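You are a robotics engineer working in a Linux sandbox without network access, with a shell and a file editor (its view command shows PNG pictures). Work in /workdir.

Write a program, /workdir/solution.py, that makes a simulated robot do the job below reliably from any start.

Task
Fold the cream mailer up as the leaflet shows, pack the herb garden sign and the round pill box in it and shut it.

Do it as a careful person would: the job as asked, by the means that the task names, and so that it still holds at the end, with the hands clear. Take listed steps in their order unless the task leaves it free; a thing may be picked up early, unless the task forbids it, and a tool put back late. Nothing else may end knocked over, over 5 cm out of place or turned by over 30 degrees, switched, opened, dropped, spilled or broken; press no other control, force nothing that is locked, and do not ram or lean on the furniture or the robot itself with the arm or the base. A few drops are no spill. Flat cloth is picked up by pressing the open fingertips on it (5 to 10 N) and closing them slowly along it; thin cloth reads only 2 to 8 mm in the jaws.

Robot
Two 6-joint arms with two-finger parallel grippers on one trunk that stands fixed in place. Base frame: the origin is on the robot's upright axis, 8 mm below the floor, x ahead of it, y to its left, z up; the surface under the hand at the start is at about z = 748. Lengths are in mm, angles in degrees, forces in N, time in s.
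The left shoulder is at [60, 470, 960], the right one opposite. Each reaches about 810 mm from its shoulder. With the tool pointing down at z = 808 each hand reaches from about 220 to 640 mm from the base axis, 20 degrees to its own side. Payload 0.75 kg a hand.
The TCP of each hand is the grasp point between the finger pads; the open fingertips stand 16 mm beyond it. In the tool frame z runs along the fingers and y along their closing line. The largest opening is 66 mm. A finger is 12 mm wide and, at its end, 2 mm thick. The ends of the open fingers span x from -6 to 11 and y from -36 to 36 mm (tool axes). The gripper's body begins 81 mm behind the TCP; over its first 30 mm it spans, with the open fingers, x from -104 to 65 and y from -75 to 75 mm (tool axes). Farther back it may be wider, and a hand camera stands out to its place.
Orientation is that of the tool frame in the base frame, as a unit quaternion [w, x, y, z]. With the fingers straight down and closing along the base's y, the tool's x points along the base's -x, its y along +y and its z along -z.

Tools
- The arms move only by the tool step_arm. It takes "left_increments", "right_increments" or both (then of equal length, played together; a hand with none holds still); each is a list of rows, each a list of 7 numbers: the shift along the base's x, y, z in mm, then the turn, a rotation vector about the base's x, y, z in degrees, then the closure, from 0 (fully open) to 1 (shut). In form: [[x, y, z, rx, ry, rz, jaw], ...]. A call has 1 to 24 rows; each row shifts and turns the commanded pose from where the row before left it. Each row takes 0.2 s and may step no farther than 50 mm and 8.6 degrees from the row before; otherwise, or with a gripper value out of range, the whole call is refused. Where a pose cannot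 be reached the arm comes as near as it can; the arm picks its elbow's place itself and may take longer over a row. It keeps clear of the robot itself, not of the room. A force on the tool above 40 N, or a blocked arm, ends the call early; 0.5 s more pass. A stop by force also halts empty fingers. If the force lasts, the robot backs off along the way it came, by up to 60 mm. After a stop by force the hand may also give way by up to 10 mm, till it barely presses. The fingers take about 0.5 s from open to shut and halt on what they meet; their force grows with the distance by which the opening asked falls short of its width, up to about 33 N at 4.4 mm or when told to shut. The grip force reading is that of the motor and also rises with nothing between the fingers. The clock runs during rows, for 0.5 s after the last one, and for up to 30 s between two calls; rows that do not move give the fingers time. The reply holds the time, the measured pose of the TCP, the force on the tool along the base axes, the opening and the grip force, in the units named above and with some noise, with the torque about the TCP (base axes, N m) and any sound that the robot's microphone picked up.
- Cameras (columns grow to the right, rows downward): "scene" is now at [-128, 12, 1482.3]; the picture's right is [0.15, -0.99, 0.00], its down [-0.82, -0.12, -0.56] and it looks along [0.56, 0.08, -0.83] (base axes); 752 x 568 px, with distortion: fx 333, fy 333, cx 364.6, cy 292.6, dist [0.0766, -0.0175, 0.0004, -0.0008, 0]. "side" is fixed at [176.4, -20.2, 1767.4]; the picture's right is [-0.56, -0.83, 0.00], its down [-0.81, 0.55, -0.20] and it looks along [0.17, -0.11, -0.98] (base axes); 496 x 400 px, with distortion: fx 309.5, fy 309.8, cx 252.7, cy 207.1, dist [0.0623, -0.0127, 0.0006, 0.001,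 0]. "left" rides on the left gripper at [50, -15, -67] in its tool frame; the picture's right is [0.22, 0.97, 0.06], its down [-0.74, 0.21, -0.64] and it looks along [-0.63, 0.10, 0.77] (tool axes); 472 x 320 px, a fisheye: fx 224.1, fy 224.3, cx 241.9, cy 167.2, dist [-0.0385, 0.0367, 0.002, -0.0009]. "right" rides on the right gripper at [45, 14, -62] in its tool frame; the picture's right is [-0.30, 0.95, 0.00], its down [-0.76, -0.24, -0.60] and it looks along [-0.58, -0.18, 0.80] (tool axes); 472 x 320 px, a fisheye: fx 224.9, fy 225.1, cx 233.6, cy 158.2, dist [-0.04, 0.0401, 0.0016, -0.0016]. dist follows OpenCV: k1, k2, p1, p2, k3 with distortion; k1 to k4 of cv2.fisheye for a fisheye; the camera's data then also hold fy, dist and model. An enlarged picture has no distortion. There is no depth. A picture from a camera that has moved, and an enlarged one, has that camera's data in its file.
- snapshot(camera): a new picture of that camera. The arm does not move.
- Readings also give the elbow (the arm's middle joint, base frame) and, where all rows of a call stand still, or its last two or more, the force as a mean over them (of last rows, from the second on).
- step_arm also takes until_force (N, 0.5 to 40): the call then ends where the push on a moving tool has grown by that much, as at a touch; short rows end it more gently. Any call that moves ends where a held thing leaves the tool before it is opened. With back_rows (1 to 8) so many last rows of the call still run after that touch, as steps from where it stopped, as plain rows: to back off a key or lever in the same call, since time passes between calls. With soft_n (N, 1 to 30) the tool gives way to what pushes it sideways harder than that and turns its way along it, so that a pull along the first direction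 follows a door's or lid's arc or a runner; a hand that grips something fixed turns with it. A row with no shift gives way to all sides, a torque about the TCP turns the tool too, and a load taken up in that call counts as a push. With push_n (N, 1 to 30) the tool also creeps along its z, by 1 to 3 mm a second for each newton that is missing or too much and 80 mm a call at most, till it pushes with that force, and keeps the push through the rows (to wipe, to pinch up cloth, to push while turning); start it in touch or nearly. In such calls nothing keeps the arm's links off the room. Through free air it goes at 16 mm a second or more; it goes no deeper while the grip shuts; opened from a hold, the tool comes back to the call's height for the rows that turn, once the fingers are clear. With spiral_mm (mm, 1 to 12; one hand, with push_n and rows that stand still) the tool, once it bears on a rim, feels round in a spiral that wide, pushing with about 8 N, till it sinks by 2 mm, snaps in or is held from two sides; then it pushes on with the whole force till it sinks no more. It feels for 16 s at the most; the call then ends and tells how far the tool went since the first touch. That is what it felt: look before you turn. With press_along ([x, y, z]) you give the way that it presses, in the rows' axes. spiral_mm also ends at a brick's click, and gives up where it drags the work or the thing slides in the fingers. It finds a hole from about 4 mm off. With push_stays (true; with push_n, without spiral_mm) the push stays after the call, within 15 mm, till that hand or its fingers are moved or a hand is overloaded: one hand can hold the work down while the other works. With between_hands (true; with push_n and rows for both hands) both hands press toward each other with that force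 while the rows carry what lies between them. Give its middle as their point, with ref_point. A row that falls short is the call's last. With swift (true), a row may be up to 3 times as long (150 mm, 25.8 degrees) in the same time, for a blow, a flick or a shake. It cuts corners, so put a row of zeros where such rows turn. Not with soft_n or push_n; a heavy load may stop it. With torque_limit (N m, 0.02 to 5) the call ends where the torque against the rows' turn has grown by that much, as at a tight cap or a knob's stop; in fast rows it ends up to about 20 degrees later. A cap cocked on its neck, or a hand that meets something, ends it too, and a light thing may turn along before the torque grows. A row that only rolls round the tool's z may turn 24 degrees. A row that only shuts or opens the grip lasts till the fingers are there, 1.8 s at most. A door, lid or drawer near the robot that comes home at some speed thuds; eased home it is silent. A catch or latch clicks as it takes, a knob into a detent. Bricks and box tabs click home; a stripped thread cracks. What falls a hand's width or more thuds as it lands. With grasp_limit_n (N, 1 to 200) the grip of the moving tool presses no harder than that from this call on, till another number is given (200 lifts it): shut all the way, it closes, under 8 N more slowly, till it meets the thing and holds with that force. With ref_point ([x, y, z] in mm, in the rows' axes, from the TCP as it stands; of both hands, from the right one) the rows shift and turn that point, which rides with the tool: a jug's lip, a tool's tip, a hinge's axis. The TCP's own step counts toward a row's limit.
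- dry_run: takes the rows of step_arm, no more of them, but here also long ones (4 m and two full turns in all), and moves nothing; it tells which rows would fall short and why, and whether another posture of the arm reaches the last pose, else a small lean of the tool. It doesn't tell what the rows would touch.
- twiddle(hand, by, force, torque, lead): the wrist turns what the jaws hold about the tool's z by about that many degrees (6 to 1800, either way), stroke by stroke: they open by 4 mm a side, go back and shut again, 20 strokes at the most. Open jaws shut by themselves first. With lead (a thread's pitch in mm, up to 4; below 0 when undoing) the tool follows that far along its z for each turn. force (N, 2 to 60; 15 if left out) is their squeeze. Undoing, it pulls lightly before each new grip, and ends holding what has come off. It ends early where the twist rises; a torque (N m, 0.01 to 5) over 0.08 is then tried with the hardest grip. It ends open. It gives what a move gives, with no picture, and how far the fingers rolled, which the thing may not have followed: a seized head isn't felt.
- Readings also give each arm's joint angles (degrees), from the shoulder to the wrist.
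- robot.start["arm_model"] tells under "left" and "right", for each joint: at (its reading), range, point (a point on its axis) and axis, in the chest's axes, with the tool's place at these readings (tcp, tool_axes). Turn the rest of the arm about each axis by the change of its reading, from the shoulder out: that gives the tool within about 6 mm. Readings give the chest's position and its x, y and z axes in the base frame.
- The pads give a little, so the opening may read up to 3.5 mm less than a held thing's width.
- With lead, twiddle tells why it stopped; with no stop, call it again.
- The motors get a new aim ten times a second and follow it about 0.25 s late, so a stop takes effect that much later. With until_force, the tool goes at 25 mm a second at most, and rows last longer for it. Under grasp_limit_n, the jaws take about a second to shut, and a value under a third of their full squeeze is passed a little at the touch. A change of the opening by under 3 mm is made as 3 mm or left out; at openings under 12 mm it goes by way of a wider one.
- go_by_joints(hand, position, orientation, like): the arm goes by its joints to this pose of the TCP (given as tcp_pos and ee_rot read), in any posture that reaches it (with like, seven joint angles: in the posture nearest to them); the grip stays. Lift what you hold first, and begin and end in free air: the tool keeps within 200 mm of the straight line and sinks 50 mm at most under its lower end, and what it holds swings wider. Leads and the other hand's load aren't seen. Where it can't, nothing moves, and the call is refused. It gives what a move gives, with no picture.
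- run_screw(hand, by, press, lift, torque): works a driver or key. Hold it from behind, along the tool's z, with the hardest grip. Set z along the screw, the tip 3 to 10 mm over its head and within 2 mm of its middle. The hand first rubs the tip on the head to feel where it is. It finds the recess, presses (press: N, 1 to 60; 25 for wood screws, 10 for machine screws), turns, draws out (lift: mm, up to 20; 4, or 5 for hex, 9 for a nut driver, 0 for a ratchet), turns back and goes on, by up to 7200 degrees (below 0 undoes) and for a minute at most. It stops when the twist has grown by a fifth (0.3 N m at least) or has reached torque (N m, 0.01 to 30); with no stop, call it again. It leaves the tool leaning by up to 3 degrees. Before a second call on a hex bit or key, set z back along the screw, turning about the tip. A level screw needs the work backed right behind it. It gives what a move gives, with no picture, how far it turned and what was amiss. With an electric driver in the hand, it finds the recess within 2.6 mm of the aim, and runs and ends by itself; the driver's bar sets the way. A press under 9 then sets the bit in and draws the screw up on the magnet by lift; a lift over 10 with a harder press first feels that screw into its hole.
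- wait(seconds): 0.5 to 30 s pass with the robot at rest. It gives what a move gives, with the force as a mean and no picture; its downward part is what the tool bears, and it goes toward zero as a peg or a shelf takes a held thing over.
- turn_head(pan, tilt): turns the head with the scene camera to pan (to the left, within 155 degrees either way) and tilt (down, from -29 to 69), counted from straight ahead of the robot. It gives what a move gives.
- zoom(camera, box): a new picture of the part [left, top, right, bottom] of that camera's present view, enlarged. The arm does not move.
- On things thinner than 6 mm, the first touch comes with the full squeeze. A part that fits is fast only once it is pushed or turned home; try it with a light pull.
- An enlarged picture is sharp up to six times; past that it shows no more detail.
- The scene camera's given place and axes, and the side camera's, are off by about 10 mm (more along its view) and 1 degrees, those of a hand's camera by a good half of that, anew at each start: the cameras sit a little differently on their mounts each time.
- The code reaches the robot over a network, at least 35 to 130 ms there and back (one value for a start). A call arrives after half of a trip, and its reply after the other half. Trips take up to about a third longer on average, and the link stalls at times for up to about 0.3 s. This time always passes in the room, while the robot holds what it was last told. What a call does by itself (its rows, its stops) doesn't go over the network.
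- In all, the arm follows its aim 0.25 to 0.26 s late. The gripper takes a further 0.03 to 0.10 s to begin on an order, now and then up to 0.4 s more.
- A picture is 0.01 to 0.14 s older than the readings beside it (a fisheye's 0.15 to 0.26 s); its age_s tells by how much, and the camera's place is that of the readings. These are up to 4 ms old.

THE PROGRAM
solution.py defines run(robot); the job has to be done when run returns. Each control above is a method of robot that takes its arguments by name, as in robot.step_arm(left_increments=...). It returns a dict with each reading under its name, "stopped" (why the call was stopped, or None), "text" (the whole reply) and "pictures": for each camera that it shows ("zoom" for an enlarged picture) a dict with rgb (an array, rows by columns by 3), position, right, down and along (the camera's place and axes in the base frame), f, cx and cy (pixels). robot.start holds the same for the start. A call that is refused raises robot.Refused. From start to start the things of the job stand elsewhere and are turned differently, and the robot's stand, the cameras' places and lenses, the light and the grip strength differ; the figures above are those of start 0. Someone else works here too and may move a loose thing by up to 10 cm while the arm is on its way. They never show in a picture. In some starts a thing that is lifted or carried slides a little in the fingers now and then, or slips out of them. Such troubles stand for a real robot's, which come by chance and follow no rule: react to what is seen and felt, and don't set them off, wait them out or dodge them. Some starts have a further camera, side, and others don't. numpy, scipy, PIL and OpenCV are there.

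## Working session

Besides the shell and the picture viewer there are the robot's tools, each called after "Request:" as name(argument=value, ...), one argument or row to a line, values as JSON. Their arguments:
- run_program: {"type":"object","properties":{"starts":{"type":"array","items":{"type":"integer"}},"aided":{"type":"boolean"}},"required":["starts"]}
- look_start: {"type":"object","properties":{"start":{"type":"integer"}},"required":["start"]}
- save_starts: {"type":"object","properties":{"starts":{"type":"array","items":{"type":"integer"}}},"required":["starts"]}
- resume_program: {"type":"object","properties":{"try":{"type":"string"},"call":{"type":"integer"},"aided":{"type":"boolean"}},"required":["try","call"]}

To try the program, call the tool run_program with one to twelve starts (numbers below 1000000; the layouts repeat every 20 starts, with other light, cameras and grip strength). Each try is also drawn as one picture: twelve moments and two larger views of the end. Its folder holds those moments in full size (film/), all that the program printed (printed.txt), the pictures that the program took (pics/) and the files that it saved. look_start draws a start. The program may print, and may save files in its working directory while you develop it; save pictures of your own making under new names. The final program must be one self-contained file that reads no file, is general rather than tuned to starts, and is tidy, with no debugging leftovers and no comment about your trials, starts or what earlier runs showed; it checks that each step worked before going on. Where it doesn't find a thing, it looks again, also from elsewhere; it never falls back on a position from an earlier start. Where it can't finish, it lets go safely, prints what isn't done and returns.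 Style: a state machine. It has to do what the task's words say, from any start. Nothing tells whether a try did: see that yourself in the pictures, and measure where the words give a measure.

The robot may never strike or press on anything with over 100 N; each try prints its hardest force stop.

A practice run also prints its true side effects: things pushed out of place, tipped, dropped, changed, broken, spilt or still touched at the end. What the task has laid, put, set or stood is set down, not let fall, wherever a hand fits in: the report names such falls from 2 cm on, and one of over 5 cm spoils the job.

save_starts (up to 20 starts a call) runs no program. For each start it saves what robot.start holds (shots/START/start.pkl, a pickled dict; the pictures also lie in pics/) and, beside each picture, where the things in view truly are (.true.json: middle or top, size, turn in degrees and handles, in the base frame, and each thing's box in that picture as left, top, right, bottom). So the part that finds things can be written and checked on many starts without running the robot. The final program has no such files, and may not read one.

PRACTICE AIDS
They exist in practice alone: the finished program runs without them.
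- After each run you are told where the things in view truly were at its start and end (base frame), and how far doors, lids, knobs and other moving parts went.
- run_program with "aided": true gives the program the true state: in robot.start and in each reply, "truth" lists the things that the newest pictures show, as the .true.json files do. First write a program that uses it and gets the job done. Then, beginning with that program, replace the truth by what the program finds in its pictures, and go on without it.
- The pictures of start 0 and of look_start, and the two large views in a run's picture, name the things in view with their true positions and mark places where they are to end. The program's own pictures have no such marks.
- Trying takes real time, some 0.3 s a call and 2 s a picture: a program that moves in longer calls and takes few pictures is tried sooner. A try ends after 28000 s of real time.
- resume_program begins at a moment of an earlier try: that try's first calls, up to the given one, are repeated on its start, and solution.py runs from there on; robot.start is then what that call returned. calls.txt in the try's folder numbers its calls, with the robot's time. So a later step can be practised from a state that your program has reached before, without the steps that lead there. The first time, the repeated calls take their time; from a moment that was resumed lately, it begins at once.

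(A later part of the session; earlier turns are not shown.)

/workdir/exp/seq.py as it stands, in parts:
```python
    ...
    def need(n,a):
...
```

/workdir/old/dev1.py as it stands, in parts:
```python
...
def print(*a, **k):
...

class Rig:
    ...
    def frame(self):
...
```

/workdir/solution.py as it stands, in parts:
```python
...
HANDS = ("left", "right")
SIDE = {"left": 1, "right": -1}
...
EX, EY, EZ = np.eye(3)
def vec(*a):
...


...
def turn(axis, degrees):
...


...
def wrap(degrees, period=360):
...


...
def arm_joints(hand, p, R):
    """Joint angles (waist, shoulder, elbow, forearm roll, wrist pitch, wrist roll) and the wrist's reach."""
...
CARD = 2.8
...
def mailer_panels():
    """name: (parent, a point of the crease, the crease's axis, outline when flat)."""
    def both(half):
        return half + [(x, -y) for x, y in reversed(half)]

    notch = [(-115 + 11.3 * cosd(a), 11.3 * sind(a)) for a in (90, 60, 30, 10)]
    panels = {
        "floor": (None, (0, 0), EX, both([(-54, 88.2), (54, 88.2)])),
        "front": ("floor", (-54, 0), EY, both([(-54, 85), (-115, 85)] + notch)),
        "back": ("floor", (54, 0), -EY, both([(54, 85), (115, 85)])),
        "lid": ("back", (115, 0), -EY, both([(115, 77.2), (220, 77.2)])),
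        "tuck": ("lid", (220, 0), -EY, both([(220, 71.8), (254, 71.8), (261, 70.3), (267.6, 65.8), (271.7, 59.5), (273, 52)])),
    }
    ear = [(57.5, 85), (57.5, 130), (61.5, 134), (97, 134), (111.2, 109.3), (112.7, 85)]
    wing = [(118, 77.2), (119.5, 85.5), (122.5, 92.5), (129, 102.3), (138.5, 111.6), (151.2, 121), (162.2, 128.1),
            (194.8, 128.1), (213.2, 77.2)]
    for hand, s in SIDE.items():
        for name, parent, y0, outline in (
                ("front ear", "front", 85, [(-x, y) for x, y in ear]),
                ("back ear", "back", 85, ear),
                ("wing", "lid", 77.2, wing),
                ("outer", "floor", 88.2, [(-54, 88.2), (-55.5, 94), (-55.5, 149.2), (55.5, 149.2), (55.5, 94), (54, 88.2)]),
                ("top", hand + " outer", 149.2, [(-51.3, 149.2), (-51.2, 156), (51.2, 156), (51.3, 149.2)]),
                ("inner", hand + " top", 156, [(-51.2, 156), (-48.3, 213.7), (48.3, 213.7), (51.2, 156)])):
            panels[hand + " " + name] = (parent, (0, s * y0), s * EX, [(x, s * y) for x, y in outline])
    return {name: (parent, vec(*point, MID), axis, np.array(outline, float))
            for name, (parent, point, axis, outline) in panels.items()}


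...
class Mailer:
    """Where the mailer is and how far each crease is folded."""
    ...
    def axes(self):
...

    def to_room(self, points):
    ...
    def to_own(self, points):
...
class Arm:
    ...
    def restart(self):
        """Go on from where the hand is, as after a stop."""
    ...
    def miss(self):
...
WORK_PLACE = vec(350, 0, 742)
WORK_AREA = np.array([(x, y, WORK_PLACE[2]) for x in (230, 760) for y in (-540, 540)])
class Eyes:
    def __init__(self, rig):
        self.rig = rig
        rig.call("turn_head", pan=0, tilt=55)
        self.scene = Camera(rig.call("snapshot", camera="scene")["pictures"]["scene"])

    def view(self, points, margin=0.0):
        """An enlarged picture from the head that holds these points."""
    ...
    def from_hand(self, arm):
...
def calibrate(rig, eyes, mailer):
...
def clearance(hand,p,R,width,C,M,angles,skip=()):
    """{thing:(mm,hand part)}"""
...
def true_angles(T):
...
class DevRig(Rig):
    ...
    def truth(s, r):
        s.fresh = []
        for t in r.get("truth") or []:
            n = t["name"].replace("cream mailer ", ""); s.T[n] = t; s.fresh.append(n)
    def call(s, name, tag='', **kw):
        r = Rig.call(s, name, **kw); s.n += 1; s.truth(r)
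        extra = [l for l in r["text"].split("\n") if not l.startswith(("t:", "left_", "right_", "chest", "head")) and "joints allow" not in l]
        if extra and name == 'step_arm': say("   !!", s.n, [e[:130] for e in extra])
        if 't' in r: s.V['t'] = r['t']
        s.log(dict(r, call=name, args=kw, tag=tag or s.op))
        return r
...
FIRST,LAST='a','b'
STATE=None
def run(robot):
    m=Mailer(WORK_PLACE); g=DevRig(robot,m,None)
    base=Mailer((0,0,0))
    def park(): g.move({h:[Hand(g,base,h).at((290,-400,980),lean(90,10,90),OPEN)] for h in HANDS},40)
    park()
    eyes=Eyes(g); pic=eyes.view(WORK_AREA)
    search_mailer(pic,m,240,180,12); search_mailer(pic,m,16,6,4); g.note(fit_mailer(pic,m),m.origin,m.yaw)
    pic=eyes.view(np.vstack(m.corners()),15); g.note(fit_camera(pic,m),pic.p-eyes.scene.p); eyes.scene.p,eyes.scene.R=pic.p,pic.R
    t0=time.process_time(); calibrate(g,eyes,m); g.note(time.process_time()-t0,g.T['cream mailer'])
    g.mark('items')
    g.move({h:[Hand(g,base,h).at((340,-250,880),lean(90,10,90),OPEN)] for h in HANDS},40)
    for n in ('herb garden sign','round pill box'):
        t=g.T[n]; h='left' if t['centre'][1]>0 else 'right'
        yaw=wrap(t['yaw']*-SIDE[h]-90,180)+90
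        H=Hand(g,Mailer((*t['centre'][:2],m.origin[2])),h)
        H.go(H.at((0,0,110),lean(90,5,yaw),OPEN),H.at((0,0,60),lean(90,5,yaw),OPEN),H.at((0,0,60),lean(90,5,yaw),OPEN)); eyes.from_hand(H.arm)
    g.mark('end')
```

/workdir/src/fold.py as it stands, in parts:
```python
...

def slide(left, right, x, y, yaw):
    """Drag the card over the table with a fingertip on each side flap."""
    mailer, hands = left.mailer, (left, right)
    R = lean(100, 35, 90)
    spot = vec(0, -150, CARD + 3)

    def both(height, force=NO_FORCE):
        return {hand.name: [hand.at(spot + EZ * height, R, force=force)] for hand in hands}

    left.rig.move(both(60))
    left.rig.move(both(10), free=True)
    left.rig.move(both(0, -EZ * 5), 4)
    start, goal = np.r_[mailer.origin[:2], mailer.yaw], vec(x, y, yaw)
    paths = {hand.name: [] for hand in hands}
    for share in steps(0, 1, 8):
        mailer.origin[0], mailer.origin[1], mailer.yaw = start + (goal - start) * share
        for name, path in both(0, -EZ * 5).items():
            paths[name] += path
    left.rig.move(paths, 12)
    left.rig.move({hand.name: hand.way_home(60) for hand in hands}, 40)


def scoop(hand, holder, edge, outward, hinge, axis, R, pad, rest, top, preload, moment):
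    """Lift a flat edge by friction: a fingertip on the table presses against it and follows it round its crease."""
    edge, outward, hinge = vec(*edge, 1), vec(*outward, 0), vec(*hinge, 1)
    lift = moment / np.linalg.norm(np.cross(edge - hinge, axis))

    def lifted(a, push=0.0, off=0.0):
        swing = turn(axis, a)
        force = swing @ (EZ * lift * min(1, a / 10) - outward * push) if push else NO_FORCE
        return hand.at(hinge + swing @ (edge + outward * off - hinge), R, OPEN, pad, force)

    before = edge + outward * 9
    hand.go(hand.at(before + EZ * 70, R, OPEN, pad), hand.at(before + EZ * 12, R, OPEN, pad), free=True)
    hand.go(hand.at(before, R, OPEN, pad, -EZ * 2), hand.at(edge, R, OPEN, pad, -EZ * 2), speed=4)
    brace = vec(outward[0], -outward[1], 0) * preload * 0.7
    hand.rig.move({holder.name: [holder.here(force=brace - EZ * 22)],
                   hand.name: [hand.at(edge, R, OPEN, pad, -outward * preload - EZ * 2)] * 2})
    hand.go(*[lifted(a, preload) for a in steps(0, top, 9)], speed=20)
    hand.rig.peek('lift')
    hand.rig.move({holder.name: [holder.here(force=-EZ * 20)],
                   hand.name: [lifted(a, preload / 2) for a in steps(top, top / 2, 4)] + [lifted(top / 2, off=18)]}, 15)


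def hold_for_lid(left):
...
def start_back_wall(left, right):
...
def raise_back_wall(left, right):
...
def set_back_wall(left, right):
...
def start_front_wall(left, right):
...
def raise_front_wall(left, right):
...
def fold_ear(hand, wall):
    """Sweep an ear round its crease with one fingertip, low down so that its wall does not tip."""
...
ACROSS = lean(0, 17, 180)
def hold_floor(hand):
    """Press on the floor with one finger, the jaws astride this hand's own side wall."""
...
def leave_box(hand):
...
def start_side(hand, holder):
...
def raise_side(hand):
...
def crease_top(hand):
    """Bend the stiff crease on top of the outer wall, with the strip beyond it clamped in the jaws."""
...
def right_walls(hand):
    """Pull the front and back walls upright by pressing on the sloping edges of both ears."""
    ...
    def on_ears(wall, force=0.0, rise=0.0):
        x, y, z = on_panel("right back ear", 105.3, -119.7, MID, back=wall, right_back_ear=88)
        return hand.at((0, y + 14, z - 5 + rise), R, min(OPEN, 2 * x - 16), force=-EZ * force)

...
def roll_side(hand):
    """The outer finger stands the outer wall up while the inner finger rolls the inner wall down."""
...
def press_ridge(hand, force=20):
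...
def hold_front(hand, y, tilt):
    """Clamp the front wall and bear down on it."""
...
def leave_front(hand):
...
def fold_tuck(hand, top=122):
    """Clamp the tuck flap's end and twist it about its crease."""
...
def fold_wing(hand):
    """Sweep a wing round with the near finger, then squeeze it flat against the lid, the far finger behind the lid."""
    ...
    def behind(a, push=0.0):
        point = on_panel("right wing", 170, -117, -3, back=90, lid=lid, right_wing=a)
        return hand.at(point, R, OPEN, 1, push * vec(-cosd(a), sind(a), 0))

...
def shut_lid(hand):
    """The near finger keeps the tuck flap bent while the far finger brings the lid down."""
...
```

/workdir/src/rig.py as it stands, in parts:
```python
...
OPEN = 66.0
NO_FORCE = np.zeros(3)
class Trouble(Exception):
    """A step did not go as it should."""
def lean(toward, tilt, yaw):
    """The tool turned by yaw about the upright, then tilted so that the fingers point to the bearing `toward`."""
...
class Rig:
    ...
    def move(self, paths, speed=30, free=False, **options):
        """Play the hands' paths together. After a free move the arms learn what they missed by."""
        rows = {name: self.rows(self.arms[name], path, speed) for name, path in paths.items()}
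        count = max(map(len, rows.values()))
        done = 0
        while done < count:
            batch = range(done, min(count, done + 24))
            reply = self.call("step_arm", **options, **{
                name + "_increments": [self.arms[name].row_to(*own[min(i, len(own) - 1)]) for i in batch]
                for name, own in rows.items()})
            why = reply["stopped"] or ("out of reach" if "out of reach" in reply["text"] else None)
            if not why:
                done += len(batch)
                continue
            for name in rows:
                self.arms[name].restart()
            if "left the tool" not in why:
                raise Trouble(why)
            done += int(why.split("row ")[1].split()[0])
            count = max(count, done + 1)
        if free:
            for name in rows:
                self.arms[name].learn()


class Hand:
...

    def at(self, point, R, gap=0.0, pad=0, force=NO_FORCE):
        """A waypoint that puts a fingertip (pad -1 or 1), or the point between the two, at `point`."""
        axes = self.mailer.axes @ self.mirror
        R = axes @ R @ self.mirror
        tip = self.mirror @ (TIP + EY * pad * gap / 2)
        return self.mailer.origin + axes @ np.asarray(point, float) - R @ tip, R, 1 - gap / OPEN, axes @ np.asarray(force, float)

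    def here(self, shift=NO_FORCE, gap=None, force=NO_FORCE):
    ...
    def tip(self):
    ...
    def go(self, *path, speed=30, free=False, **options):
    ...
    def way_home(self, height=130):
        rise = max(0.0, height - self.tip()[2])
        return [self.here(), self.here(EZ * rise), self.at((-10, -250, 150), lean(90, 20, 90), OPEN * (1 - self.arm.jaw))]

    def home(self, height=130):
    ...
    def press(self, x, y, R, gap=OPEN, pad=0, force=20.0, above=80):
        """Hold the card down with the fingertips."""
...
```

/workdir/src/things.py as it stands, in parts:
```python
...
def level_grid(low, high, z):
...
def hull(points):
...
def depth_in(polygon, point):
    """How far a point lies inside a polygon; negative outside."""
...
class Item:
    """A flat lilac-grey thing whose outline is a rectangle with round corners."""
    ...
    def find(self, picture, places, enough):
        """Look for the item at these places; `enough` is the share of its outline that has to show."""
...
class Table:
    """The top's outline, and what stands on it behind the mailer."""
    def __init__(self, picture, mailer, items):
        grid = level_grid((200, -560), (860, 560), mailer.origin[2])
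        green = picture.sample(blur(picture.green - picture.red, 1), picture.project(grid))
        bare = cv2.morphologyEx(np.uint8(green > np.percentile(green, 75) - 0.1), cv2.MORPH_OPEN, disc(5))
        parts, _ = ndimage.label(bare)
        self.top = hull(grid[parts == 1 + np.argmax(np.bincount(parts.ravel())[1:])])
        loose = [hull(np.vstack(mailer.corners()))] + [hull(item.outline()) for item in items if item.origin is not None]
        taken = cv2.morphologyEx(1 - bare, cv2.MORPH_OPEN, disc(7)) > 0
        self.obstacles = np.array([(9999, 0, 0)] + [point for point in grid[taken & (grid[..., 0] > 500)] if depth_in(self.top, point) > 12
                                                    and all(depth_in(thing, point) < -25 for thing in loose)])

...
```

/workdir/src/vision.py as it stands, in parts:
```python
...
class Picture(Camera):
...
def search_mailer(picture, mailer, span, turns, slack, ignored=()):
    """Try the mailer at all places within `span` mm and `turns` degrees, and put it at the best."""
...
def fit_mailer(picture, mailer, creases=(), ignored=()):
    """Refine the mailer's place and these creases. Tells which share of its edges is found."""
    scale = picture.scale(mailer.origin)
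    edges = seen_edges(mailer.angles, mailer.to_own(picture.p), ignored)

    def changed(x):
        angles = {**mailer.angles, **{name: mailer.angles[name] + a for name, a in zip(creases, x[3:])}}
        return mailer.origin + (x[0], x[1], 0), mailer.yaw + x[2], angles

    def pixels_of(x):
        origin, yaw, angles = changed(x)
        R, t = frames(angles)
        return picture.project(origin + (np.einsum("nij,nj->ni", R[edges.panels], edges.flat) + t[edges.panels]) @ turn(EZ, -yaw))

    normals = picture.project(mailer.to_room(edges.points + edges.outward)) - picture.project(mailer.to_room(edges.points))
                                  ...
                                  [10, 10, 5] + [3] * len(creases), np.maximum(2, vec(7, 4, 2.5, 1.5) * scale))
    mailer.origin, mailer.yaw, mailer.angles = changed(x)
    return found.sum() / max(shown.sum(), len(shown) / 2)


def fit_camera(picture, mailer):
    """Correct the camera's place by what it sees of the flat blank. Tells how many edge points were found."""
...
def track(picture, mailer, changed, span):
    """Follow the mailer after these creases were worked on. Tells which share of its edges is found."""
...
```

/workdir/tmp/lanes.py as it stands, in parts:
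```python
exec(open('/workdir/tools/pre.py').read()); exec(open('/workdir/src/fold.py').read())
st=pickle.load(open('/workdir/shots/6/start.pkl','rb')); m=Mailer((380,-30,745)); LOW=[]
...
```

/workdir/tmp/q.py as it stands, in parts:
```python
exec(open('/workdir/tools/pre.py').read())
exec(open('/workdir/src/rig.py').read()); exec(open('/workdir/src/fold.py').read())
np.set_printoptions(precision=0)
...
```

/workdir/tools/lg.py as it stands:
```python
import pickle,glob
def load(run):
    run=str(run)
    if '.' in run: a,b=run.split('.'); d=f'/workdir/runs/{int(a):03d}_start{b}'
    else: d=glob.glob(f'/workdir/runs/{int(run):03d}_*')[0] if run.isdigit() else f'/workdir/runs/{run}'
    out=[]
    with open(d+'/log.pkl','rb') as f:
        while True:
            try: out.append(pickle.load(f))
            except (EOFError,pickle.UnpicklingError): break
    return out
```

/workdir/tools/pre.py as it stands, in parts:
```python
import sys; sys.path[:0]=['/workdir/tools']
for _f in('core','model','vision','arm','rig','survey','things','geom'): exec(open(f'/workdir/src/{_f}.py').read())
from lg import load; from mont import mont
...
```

```bash
cd /workdir && python3 - <<'E'
s=open('src/rig.py').read()
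s=s.replace('''    def at(self, point''','''    def about(self, origin):
        """The same hand, working about this point in the base's axes."""
        return Hand(self.rig, Mailer(origin), self.name)

    def at(self, point''')
s=s.replace('''        return [self.here(), self.here(EZ * rise), self.at((-10, -250, 150), lean(90, 20, 90), OPEN * (1 - self.arm.jaw))]''',
'''        home = self.about((380, -25, self.mailer.origin[2])).at((0, -255, 150), lean(90, 20, 90), OPEN * (1 - self.arm.jaw))
        return [self.here(), self.here(EZ * rise), home]''')
open('src/rig.py','w').write(s)
s=open('src/fold.py').read()
i=s.index("def slide"); j=s.index("def scoop")
s=s[:i]+'''def slide(hands, way, table):
    """Drag the card over the table along a way of (origin, yaw), with a fingertip of each hand."""
    rig, mailer, R = hands[0].rig, hands[0].mailer, lean(100, 35, 90)
    spots = [(0, -150), (35, -150), (35, -110), (-35, -150)]
    if mailer.angles["back"] < 3:
        spots += [(85, -108), (170, -100)]

    def finger(hand, spot, place, height=0.0, force=NO_FORCE):
        return hand.about(Mailer(*place).to_room(hand.mirror @ vec(*spot, CARD + 3))).at(EZ * height, R, force=force)

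    def strain(hand, spot):
        ends = [finger(hand, spot, place)[:2] for place in (way[0], way[-1])]
        return sum(max(0, 275 - p[0], arm_joints(hand.name, p, R)[1] - 570, 20 - depth_in(table.top, p)) for p, R in ends)

    chosen = {hand: min(spots, key=lambda spot: strain(hand, spot)) for hand in hands}
    rig.move({hand.name: [finger(hand, spot, way[0], z) for z in (60, 10)] for hand, spot in chosen.items()}, free=True)
    rig.move({hand.name: [finger(hand, spot, way[0], 0, -EZ * 5)] for hand, spot in chosen.items()}, 4)
    rig.move({hand.name: [finger(hand, spot, place, 0, -EZ * 5) for place in way] for hand, spot in chosen.items()}, 12)
    mailer.origin, mailer.yaw = way[-1]
    rig.move({hand.name: hand.way_home(60) for hand in hands}, 40)


'''+s[j:]
open('src/fold.py','w').write(s)
E
cat > src/carry.py <<'E'


# ----------------------------------------------------------------------------
# Carrying the items.
# ----------------------------------------------------------------------------

HAND_CORNERS = np.array([(x, s * y, z) for x, y, z in ((-21, 76, -78), (30, 76, -78), (-120, 22, -93), (-120, 22, -140), (72, 32, -56))
                         for s in (1, -1)], float)
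SLAB_EDGE, SLAB_TOP = 165, 833
GRIP_HEIGHT = 5.0


def awkwardness(hand, point, R, table):
    """By how much a grasp comes too near the arm's limits, the robot's slab, the box or the leaflet."""
    p, R, *_ = hand.about(point).at(EZ * GRIP_HEIGHT, R)
    q, reach = arm_joints(hand.name, p, R)
    corners, card = p + HAND_CORNERS @ R.T, np.vstack(hand.mailer.corners())
    standing = card[card[:, 2] > hand.mailer.origin[2] + 50]
    excess = [reach - 565, 22 - q[4], abs(q[3]) - 100, abs(q[5]) - 160, 30 - table.clearance(corners),
              20 + np.minimum(SLAB_EDGE - corners[:, 0], SLAB_TOP - corners[:, 2]).max()]
    if len(standing):
        excess.append(25 + max(depth_in(hull(standing), corner) for corner in corners))
    return np.maximum(excess, 0).sum()


def best_grasp(hand, item, table):
    """The jaws close across the item; the hand leans as it has to in the box, if it can."""
    first, step = (0, 20) if item.is_round else (wrap(-SIDE[hand.name] * item.yaw, 180), 180)
    ways = [(yaw + 180, tilt, yaw) for yaw in np.arange(first - 180, 260, step) if yaw > -70 for tilt in (16, 6, -5)]
    return lean(*min(ways, key=lambda way: awkwardness(hand, item.origin, lean(*way), table) + (16 - way[1]) / 3 + abs(way[2] - 110) / 100))


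def find_from_hand(eyes, hand, item, middle, span, enough=0.72):
    found = item.find(eyes.from_hand(hand.arm), level_grid(middle - span, middle + span, middle[2]).reshape(-1, 3), enough)
    hand.rig.note(item.name, found, item.debug, item.origin, item.yaw, item.size)
    return found


def check_hold(hand, item):
    hand.rig.note('hold', hand.arm.width, item.width * item.size)
    if abs(hand.arm.width - item.width) > 12:
        raise Trouble("the %s is not in the fingers" % item.name)


def take(eyes, hand, item, table):
    """Come down on the item by stages, looking at it before each."""
    R, heights = best_grasp(hand, item, table), [130, 65]
    for _ in range(8):
        spot, yaw = hand.about(item.origin), item.yaw
        spot.go(*[spot.at(EZ * z, R, OPEN) for z in heights + heights[-1:]], free=True)
        if not find_from_hand(eyes, hand, item, item.origin, 130):
            item.origin = None
            raise Trouble("the %s is not where it was seen" % item.name)
        off, twist = np.linalg.norm(item.origin - spot.mailer.origin), wrap(item.yaw - yaw, 180)
        if off > 15 or abs(twist) > 10:
            hand.home()
            R, heights = best_grasp(hand, item, table), [130, 65]
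            continue
        R = turn(EZ, -SIDE[hand.name] * twist) @ R
        if heights[-1] < 40 and off < 4:
            break
        heights = [45, 30]
    else:
        raise Trouble("the %s does not stay in its place" % item.name)
    spot = hand.about(item.origin)
    spot.go(spot.at(EZ * 23, R, OPEN), spot.at(EZ * GRIP_HEIGHT, R, OPEN), speed=6)
    hand.rig.note('down', spot.tip())
    if spot.tip()[2] > GRIP_HEIGHT + 6:
        raise Trouble("a finger came down on the %s" % item.name)
    spot.go(spot.here(gap=0), spot.here(gap=0), grasp_limit_n=16)
    check_hold(hand, item)
    spot.go(spot.here(EZ * 25), speed=10)
    check_hold(hand, item)
    return R


def release(hand):
    gap = min(OPEN, hand.arm.width + 10)
    hand.go(hand.here(gap=gap), hand.here(gap=gap), grasp_limit_n=200)


def set_aside(hand, item, R, point):
    spot = hand.about(point)
    spot.go(spot.at(EZ * (GRIP_HEIGHT + 25), R), speed=20)
    check_hold(hand, item)
    spot.go(spot.at(EZ * GRIP_HEIGHT, R), speed=6)
    release(hand)
    item.origin = point


def put_in_box(eyes, hand, item, y, floor):
    """Set the held item down in the box, and see that it lies there."""
    mailer, R = hand.mailer, turn(EX, y / 5) @ ACROSS
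    hand.go(hand.at((-30, -150, 125), ACROSS), hand.at((-3, y, 95), ACROSS), free=True)
    check_hold(hand, item)
    held, x = mailer.to_room(hand.mirror @ hand.tip() - EZ * GRIP_HEIGHT), 0.0
    if find_from_hand(eyes, hand, item, held, 24, 0.5):
        slid, play = (item.origin - held) @ mailer.axes[:, 0], 45 - item.length * item.size / 2
        x = np.clip(np.clip(slid, -play, play) - slid, -10, 10)
    hand.go(hand.at((x, y * 0.75, 70), R), hand.at((x, y, floor + GRIP_HEIGHT + 2), R), speed=10)
    hand.rig.peek('placed')
    release(hand)
    gap = OPEN * (1 - hand.arm.jaw)
    hand.go(hand.at((0, y * 0.75, 70), R, gap), hand.at((-5, y / 2, 95), ACROSS, OPEN), hand.at((-5, y / 2, 95), ACROSS, OPEN), speed=15)


def lies_in_box(eyes, hand, item):
    """Look into the box from above."""
    mailer = hand.mailer
    if not find_from_hand(eyes, hand, item, mailer.origin + EZ * CARD, 70, 0.6):
        return False
    return (abs(mailer.to_own(item.outline())[:, :2]) < (59, 88)).all()
E
cat > src/job.py <<'E'


# ----------------------------------------------------------------------------
# The job. Each state looks, does what is left of its step, checks it and names
# the next state; after a trouble the hands let go and the state begins anew.
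# ----------------------------------------------------------------------------

# Where the hands pass low over the table, in the mailer's frame.
ROOM_FOR_LID = np.array([(200, -250, 0), (262, -250, 0), (262, -70, 0), (150, -125, 0)])
ROOM_FOR_WALLS = np.array([(x, s * y, 0) for x, y in ((-150, 100), (-120, 225), (-38, 335), (12, 335), (110, 185), (135, 130))
                           for s in (1, -1)])
# The right fingertips' place over the table, and the hand's lean, for looking round with the hands' cameras.
LOOKOUTS = (((330, -330, 170), (180, 10, 0)), ((330, -300, 170), (0, 12, 170)), ((400, -180, 170), (90, 5, 90)))


class Job:
    def __init__(self, rig):
        self.rig, self.mailer = rig, Mailer(WORK_PLACE)
        self.hands = self.left, self.right = [Hand(rig, self.mailer, name) for name in HANDS]
        self.items = [Item("herb garden sign", 79, 46, 6), Item("round pill box", 51, 51, 25.5)]
        self.eyes = self.table = None
        self.creased, self.locked = set(), set()

    # Looking

    def look(self, *changed):
        """Find the mailer again, and how far these creases are folded now."""
        mailer = self.mailer
        before = mailer.origin, mailer.yaw, dict(mailer.angles)
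        for span in (20, 140):
            seen = np.vstack(mailer.corners() + [mailer.to_room([(130, 0, 210)])])
            share = track(self.eyes.view(seen, span), mailer, changed, span)
            self.rig.compare(changed, share)
            if share > 0.4:
                return [mailer.angles[name] for name in changed]
            mailer.origin, mailer.yaw, mailer.angles = before[0], before[1], dict(before[2])
        raise Trouble("the mailer is not seen well")

    def check(self, crease, least, *others):
        if self.look(crease, *others)[0] < least:
            raise Trouble("the crease of the %s panel stands at only %.0f degrees" % (crease, self.mailer.angles[crease]))

    def both_to(self, point, way):
        table = EZ * self.mailer.origin[2]
        self.rig.move({hand.name: [hand.about(table).at(point, lean(*way), OPEN)] * 2 for hand in self.hands}, 40)

    def views(self):
        """Pictures of the table: the head's, and then, as long as more are wanted, the hands'."""
        self.both_to((290, -400, 240), (90, 10, 90))
        self.eyes = self.eyes or Eyes(self.rig)
        yield self.eyes.view(WORK_AREA)
        for lookout in LOOKOUTS:
            self.hands_home()
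            self.both_to(*lookout)
            for hand in self.hands:
                yield self.eyes.from_hand(hand.arm)

    def find_items(self):
        missing = [item for item in self.items if not item.packed]
        places = level_grid((170, -540), (660, 540), self.mailer.origin[2]).reshape(-1, 3)
        overview = None
        for picture in self.views():
            overview = overview or picture
            for item in list(missing):
                if item.find(picture, places, 0.75):
                    missing.remove(item)
                    places = places[np.linalg.norm(places - item.origin, axis=1) > 40]
                self.rig.note(item.name, item.debug, item.origin, item.yaw)
            if not missing:
                break
        self.hands_home()
        if missing:
            raise Trouble("the %s is not to be seen" % missing[0].name)
        self.table = self.table or Table(overview, self.mailer, self.items)

    # Moving

    def hands_home(self):
        self.rig.move({hand.name: hand.way_home(100) for hand in self.hands}, 40)

    def let_go(self):
        for hand in sorted(self.hands, key=lambda hand: np.linalg.norm(hand.arm.push)):
            hand.arm.restart()
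            gap = min(OPEN, hand.arm.width + 20)
            hand.go(hand.here(gap=gap), hand.here(gap=gap), grasp_limit_n=200)
            hand.home(100)

    def hand_for(self, item):
        return self.left if item.origin[1] > -10 else self.right

    def way_to(self, x, y, yaw):
        """Places for the mailer from here to there, each drawn back as far as it has to be from the leaflet."""
        mailer, way = self.mailer, []
        outline = mailer.to_own(np.vstack(mailer.corners()))
        if mailer.angles["back"] < 30:
            outline = np.vstack([outline, (273, 0, 0)])
        for x, y, yaw in np.linspace((*mailer.origin[:2], mailer.yaw), (x, y, yaw), 9):
            place = Mailer((x, y, mailer.origin[2]), yaw)
            while way and place.origin[0] > x - 80 and self.table.clearance(place.to_room(outline)) < 18:
                place.origin[0] -= 4
            way.append((place.origin, yaw))
        return way

    def wall_place(self):
        """Where the walls are folded: far enough out for a fingertip to stand on the table before the front wall."""
        x = next((x for x in range(385, 415, 5) if min(depth_in(self.table.top, (x - 135, y)) for y in (-15, 30)) > 0), 415)
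        return x, -30, 0

    def clear_away(self, areas):
        """Set the items aside that lie in these areas. Tells whether there was one."""
        def room_at(point):
            return -max(depth_in(area, point) for area in areas)

        in_the_way = [item for item in self.items if min(map(room_at, item.outline())) < 8]
        for item in in_the_way:
            hand = self.hand_for(item)
            R = take(self.eyes, hand, item, self.table)
            outline = (item.outline() - item.origin)[::3]
            other, = (thing.origin for thing in self.items if thing is not item)

            def cost(spot):
                room = min(min(room_at(spot + corner), depth_in(self.table.top, spot + corner)) for corner in outline)
                room = min(room, np.linalg.norm(spot - other) - 90, self.table.clearance(spot[None]) - 70)
                return 20 * (max(0, 25 - room) + awkwardness(hand, spot, R, self.table)) + np.linalg.norm(spot - item.origin)

            spots = [vec(x, y * SIDE[hand.name], self.mailer.origin[2]) for x in range(280, 560, 15) for y in range(200, 480, 15)]
            spot = min(spots, key=cost)
            self.rig.note('aside', spot, cost(spot))
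            set_aside(hand, item, R, spot)
            hand.home(100)
        return bool(in_the_way)

    def bring_to(self, goal, room=()):
        """Slide the mailer to a place, with the items out of its way and out of the room that the hands need."""
        mailer = self.mailer
        x, y, _ = self.wall_place()
        for _ in range(6):
            self.look()
            way = self.way_to(*goal)
            self.find_items()
            card = mailer.to_own(np.vstack(mailer.corners()))
            areas = [Mailer(*place).to_room(card[card[:, 2] < 25]) for place in way]
            areas += [ROOM_FOR_WALLS + (x, y, 0)] + [Mailer(*way[-1]).to_room(area) for area in room]
            if self.clear_away([hull(area) for area in areas]):
                continue
            if np.linalg.norm(way[-1][0] - mailer.origin) < 12 and abs(way[-1][1] - mailer.yaw) < 4:
                return
            slide(self.hands, way, self.table)
        raise Trouble("the mailer does not slide to its place")

    # States

    def survey(self):
        mailer = self.mailer
        for picture in self.views():
            mailer.origin, mailer.yaw = WORK_PLACE, 0.0
            search_mailer(picture, mailer, 240, 180, 12)
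            search_mailer(picture, mailer, 16, 6, 4)
            if fit_mailer(picture, mailer) > 0.3:
                break
        else:
            raise Trouble("the flat mailer is not to be seen")
        self.hands_home()
        picture = self.eyes.view(np.vstack(mailer.corners()), 30)
        track(picture, mailer, (), 40)
        fit_camera(picture, mailer)
        self.eyes.scene.p, self.eyes.scene.R = picture.p, picture.R
        calibrate(self.rig, self.eyes, mailer)
        self.hands_home()
        corners = np.vstack(mailer.corners())
        self.look()
        if abs(np.vstack(mailer.corners()) - corners).max() > 4:
            raise Trouble("the mailer was moved while the arms were calibrated on it")
        return self.align

    def align(self):
        self.bring_to((355, -20, -15), [ROOM_FOR_LID])
        return self.back_wall

    def back_wall(self):
        left, right = self.hands
        if self.look("back")[0] < 25:
            hold_for_lid(left)
            if self.mailer.angles["back"] < 3:
                start_back_wall(left, right)
                self.check("back", 3, "lid", "right wing")
            raise_back_wall(left, right)
            self.check("back", 25, "lid")
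        set_back_wall(left, right)
        left.home()
        self.check("back", 62, "lid")
        return self.centre

    def centre(self):
        self.bring_to(self.wall_place())
        return self.front_wall

    def front_wall(self):
        left, right = self.hands
        if self.look("front")[0] < 6:
            start_front_wall(left, right)
            self.check("front", 6)
        raise_front_wall(left, right)
        left.home()
        self.check("front", 62)
        return self.ears

    def ears(self):
        for hand, holder in (self.hands[::-1], self.hands):
            ears = ["%s %s ear" % (hand.name, wall) for wall in ("back", "front")]
            if min(self.look(*ears)) > 78:
                continue
            holder.press(0, -118, lean(90, 40, 90))
            self.look()
            for wall, ear in zip(("back", "front"), ears):
                if self.mailer.angles[ear] < 78:
                    fold_ear(hand, wall)
                    self.check(ear, 78)
            self.hands_home()
        return self.right_side

    def side_wall(self, hand, holder):
        outer, top, inner = ("%s %s" % (hand.name, panel) for panel in ("outer", "top", "inner"))
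        angles = self.mailer.angles
        self.look(outer, inner)
        if self.locked:
            holder.go(holder.at((-30, -150, 120), ACROSS))
            press_ridge(holder)
        elif top not in self.creased:
            hold_floor(holder)
        self.look()
        if angles[outer] < 25:
            if angles[inner] + 2 * angles[outer] < 10:
                start_side(hand, holder)
                self.look(outer, inner)
                if angles[inner] + 2 * angles[outer] < 10:
                    raise Trouble("the %s side flap still lies flat" % hand.name)
            raise_side(hand)
            self.check(outer, 25, inner)
        if top not in self.creased:
            crease_top(hand)
            self.check(outer, 20, top)
            self.check(top, 35)
            self.creased.add(top)
            if not self.locked:
                leave_box(holder)
        if not self.locked:
            self.look()
            right_walls(holder)
            self.look("front", "back")
        del self.rig.heard[:]
        roll_side(hand)
        self.rig.note(self.rig.heard)
        leave_box(hand)
        if self.locked:
            leave_box(holder)
        else:
            holder.go(holder.here(), holder.here((0, -20, 40)))
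            holder.home()
        before = angles[top], angles[inner]
        self.mailer.angles.update({outer: 90, top: 82, inner: 98})
        self.look("front", "back", outer)
        if self.mailer.angles[outer] < 84 or "click" not in self.rig.heard:
            self.mailer.angles[top], self.mailer.angles[inner] = before
            raise Trouble("the %s side wall's tabs have not clicked home" % hand.name)
        self.locked.add(hand.name)

    def right_side(self):
        self.side_wall(self.right, self.left)
        return self.left_side

    def left_side(self):
        self.side_wall(self.left, self.right)
        return self.pack

    def pack(self):
        self.find_items()
        for item in self.items:
            if item.packed:
                continue
            hand = self.hand_for(item)
            take(self.eyes, hand, item, self.table)
            hand.home(100)
            self.look()
            others = [(hand.mirror @ self.mailer.to_own(other.origin))[1] for other in self.items if other.packed]
            y = 31 if others and others[0] < 0 else -31
            put_in_box(self.eyes, hand, item, y, CARD + ITEM_HEIGHT * any(abs(other - y) < 42 for other in others))
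            item.packed = lies_in_box(self.eyes, hand, item)
            leave_box(hand)
            if not item.packed:
                raise Trouble("the %s is not seen in the box" % item.name)
        return self.flaps

    def flaps(self):
        if self.look("tuck")[0] < 50:
            hold_front(self.left, -22, 45)
            self.look()
            fold_tuck(self.right)
            leave_front(self.left)
            self.check("tuck", 50)
        for hand, holder in (self.hands[::-1], self.hands):
            if self.look(hand.name + " wing")[0] < 84:
                hold_front(holder, 40, 32)
                self.look()
                fold_wing(hand)
                leave_front(holder)
                self.check(hand.name + " wing", 84)
        return self.shut

    def shut(self):
        self.hands_home()
        self.look("lid", "tuck")
        shut_lid(self.right)
        self.mailer.angles.update({"lid": 90, "tuck": 90})
        self.look()
        return None
E
cat > src/dev.py <<'E'

import pickle, time, json, builtins, traceback, os
np.set_printoptions(precision=1, suppress=True, linewidth=200)
def say(*a, **k):
    with open("out.txt", "a") as f: builtins.print(*a, file=f, **k)
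ab = lambda n: n.replace('left ','L').replace('right ','R').replace('front ear','fear').replace('back ear','bear')
def freeze(o):
    if isinstance(o, (Arm, Mailer, Item, Table, Camera, Eyes)):
        d = {k: v for k, v in o.__dict__.items() if k not in ('rig', 'data')}
        if 'rgb' in d: d['rgb'] = np.zeros(d['rgb'].shape[:2] + (0,))
        if 'obstacles' in d: d['obstacles'] = d['obstacles'].astype(np.int16)
        return {'__': type(o).__name__, **freeze(d)}
    if isinstance(o, dict): return {k: freeze(v) for k, v in o.items()}
    if isinstance(o, list): return [freeze(v) for v in o]
    return o
def thaw(o):
    if isinstance(o, dict):
        d = {k: thaw(v) for k, v in o.items()}
        if '__' not in d: return d
        c = globals()[d.pop('__')]; x = c.__new__(c); x.__dict__.update(d); return x
    return [thaw(v) for v in o] if isinstance(o, list) else o
class DevRig(Rig):
    def __init__(s, robot, state=None):
        s.T = {}; s.n = 0; s.t = 0; s.op = ''; s.shown = {}
        if state is None: Rig.__init__(s, robot)
        else: s.robot = robot; s.heard = []; s.arms = {h: thaw(state[h]) for h in HANDS}; s.n = state['n']; s.T = state['T']; s.shown = true_angles(s.T)
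        s.job = job = Job(s); s.mailer = job.mailer
        if state:
            job.mailer.__dict__.update(state['mailer']); job.__dict__.update(thaw(state['job']))
            if job.eyes: job.eyes.rig = s
        s.truth(robot.start)
    def truth(s, r):
        s.fresh = []
        for t in r.get("truth") or []:
            n = t["name"].replace("cream mailer ", ""); s.T[n] = t; s.fresh.append(n)
    def call(s, name, **kw):
        try: r = Rig.call(s, name, **kw)
        except Exception as e: say('   !! refused', e); raise
        s.n += 1; s.truth(r)
        extra = [l for l in r["text"].split("\n") if not l.startswith(("t:", "left_", "right_", "chest", "head")) and "joints allow" not in l]
        who = [f.name for f in traceback.extract_stack() if f.name not in ('move', 'go', 'call', 'view', 'peek')][-1]
        if extra and name == 'step_arm': say("   !!", s.n, who, [e[:110] for e in extra])
        s.t = r.get('t', s.t)
        P = {k: dict(p, rgb=cv2.imencode('.jpg', np.asarray(p['rgb']), [cv2.IMWRITE_JPEG_QUALITY, 97, cv2.IMWRITE_JPEG_SAMPLING_FACTOR, cv2.IMWRITE_JPEG_SAMPLING_FACTOR_444])[1]) for k, p in (r.get('pictures') or {}).items()}
        s.log(dict(r, pictures=P, call=name, args=kw, tag=s.op or who)); s.op = ''
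        return r
    def log(s, rec):
        rec['n'] = s.n
        rec["state"] = dict(n=s.n, T=s.T, mailer=s.mailer.__dict__, **freeze(s.arms))
        rec["state"]['job'] = freeze({k: v for k, v in s.job.__dict__.items() if k not in ('rig', 'mailer', 'hands', 'left', 'right')})
        with open("log.pkl", "ab") as f: pickle.dump(rec, f)
    def note(s, *a): say('    .', s.n, *[round(float(x), 2) if isinstance(x, (float, np.floating)) else x for x in a])
    def mark(s, op):
        say('#', s.n, 't=%.0f' % s.t, op); s.log(dict(call='mark', tag=op))
    def move(s, paths, speed=30, free=False, **o):
        Rig.move(s, paths, speed, free, **o)
        for h in paths:
            a = s.arms[h]; m = a.miss()[:3] @ s.mailer.axes
            if np.linalg.norm(m) > 9: say('   ', s.n, h[0], 'miss', m, 'F', a.force, 'w', a.width)
    def true_place(s):
        m = s.T.get("cream mailer")
        return 'off %s %.1f%s' % (s.mailer.to_own(np.array(m['centre']))[:2], wrap(m['yaw'] + 90 - s.mailer.yaw), ' TILT %s' % m['tilt'] if m.get('tilt') else '') if 'cream mailer' in s.fresh else ''
    def peek(s, tag=''):
        if not s.T or not PEEK: return
        s.op = tag; s.job.eyes.view(s.mailer.to_room([(-90, -190, 0), (-90, 190, 0), (130, 0, 130)]))
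        new = {n: a for n, a in true_angles(s.T).items() if abs(a - s.shown.get(n, 0)) > 1.5}; s.shown.update(new)
        say("   ==", s.n, tag, s.true_place(), " ".join("%s=%.0f" % (ab(n), a) for n, a in new.items()))
    def compare(s, changed, share):
        A = true_angles({n: s.T[n] for n in s.fresh}); m = s.mailer; s.shown.update(A)
        say("   look", s.n, '%.2f' % share, m.origin[:2], '%.0f' % m.yaw, s.true_place(), " ".join("%s=%.0f%s" % (ab(n), a, '/%.0f' % A[n] if abs(a - A.get(n, a)) > 1.5 else '') for n, a in m.angles.items() if n in changed or abs(a - A.get(n, a)) > 5))
PEEK = True
def run(robot):
    g = DevRig(robot, STATE); job = g.job; state = getattr(job, FIRST); fails = 0
    try:
        while state:
            g.mark(state.__name__)
            if state.__name__ == LAST: break
            try: state = state(); fails = 0
            except Trouble as e:
                say('TROUBLE', e); g.peek('trouble'); fails += 1; job.let_go()
                if fails >= TRIES: say('GIVE UP'); break
        else: g.mark('done')
    except Exception: say('CRASH', traceback.format_exc()[-700:])
E
cat > tools/mk.py <<'E'
# mk.py first stop tries [run [call]]  -> solution.py running states first.. until `stop` (resuming from that run's mark)
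import sys,pickle,base64,zlib,os
sys.path.insert(0,'/workdir/tools'); from lg import load
s=''.join(open('/workdir/src/'+f+'.py').read() for f in('core','model','vision','arm','rig','survey','things','fold','carry','job','geom','dev'))
s+='\nFIRST,LAST,TRIES=%r,%r,%s\n'%tuple(sys.argv[1:4])
if len(sys.argv)>4:
    L=load(sys.argv[4],False)
    st=([r for r in L if r['n']==int(sys.argv[5])][-1] if len(sys.argv)>5 else [r for r in L if r['call']=='mark' and r['tag']==sys.argv[1]][0])['state']; print('resume call',st['n'])
    s+='\nimport base64,zlib\nSTATE=pickle.loads(zlib.decompress(base64.b64decode(%r)))\n'%base64.b64encode(zlib.compress(pickle.dumps(st)))
else: s+='\nSTATE=None\n'
if os.environ.get('X'): s+=open(os.environ['X']).read()
compile(s,'solution.py','exec'); open('/workdir/solution.py','w').write(s)
E
python3 - <<'E'
s=open('/workdir/tools/lg.py').read()
s=s.replace("def load(run):","def load(run,pics=True):").replace("import pickle,glob","import pickle,glob,cv2").replace("    return out","""    for r in out:
        for p in (r.get('pictures') or {}).values():
            if pics and p['rgb'].ndim<3: p['rgb']=cv2.imdecode(p['rgb'],1)
    return out""")
open('/workdir/tools/lg.py','w').write(s)
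s=open('/workdir/src/job.py').read()
s=s.replace("        angles = self.mailer.angles\n        self.look(outer, inner)","        angles = self.mailer.angles\n        self.look(outer, inner)")
s=s.replace("mailer.origin, mailer.yaw, mailer.angles = before[0], before[1], dict(before[2])","mailer.origin, mailer.yaw = origin, yaw\n            mailer.angles.update(angles)").replace("before = mailer.origin, mailer.yaw, dict(mailer.angles)","origin, yaw, angles = mailer.origin, mailer.yaw, dict(mailer.angles)")
open('/workdir/src/job.py','w').write(s)
s=open('/workdir/src/vision.py').read()
s=s.replace("    mailer.origin, mailer.yaw, mailer.angles = changed(x)\n","    mailer.origin, mailer.yaw, angles = changed(x)\n    mailer.angles.update(angles)\n")
open('/workdir/src/vision.py','w').write(s)
E
cat > tools/sum.sh <<'E'
#!/bin/bash
# sum.sh [RUN]: one line per start
cd /workdir; n=${1:-$(ls runs | tail -1 | cut -c1-3)}
for d in runs/$(printf %03d $((10#$n)))_*; do echo "${d#runs/}: $(grep -E '^#|TROUBLE|GIVE|CRASH|Error|!!' $d/out.txt | grep -v "heard: click\|left the tool" | sed -E 's/^# [0-9]+ t=[0-9]+ //; s/TROUBLE the/!/; s/ +!! /!!/' | cut -c1-${2:-70} | tr '\n' '|') $(grep '^#' $d/out.txt | tail -1 | cut -d' ' -f3)"; done
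E
chmod +x tools/sum.sh; sed -i "s/'things','geom'/'things','fold','carry','job','geom','dev'/" tools/pre.py
python3 tools/mk.py survey centre 3
```

```text
(no output)
```

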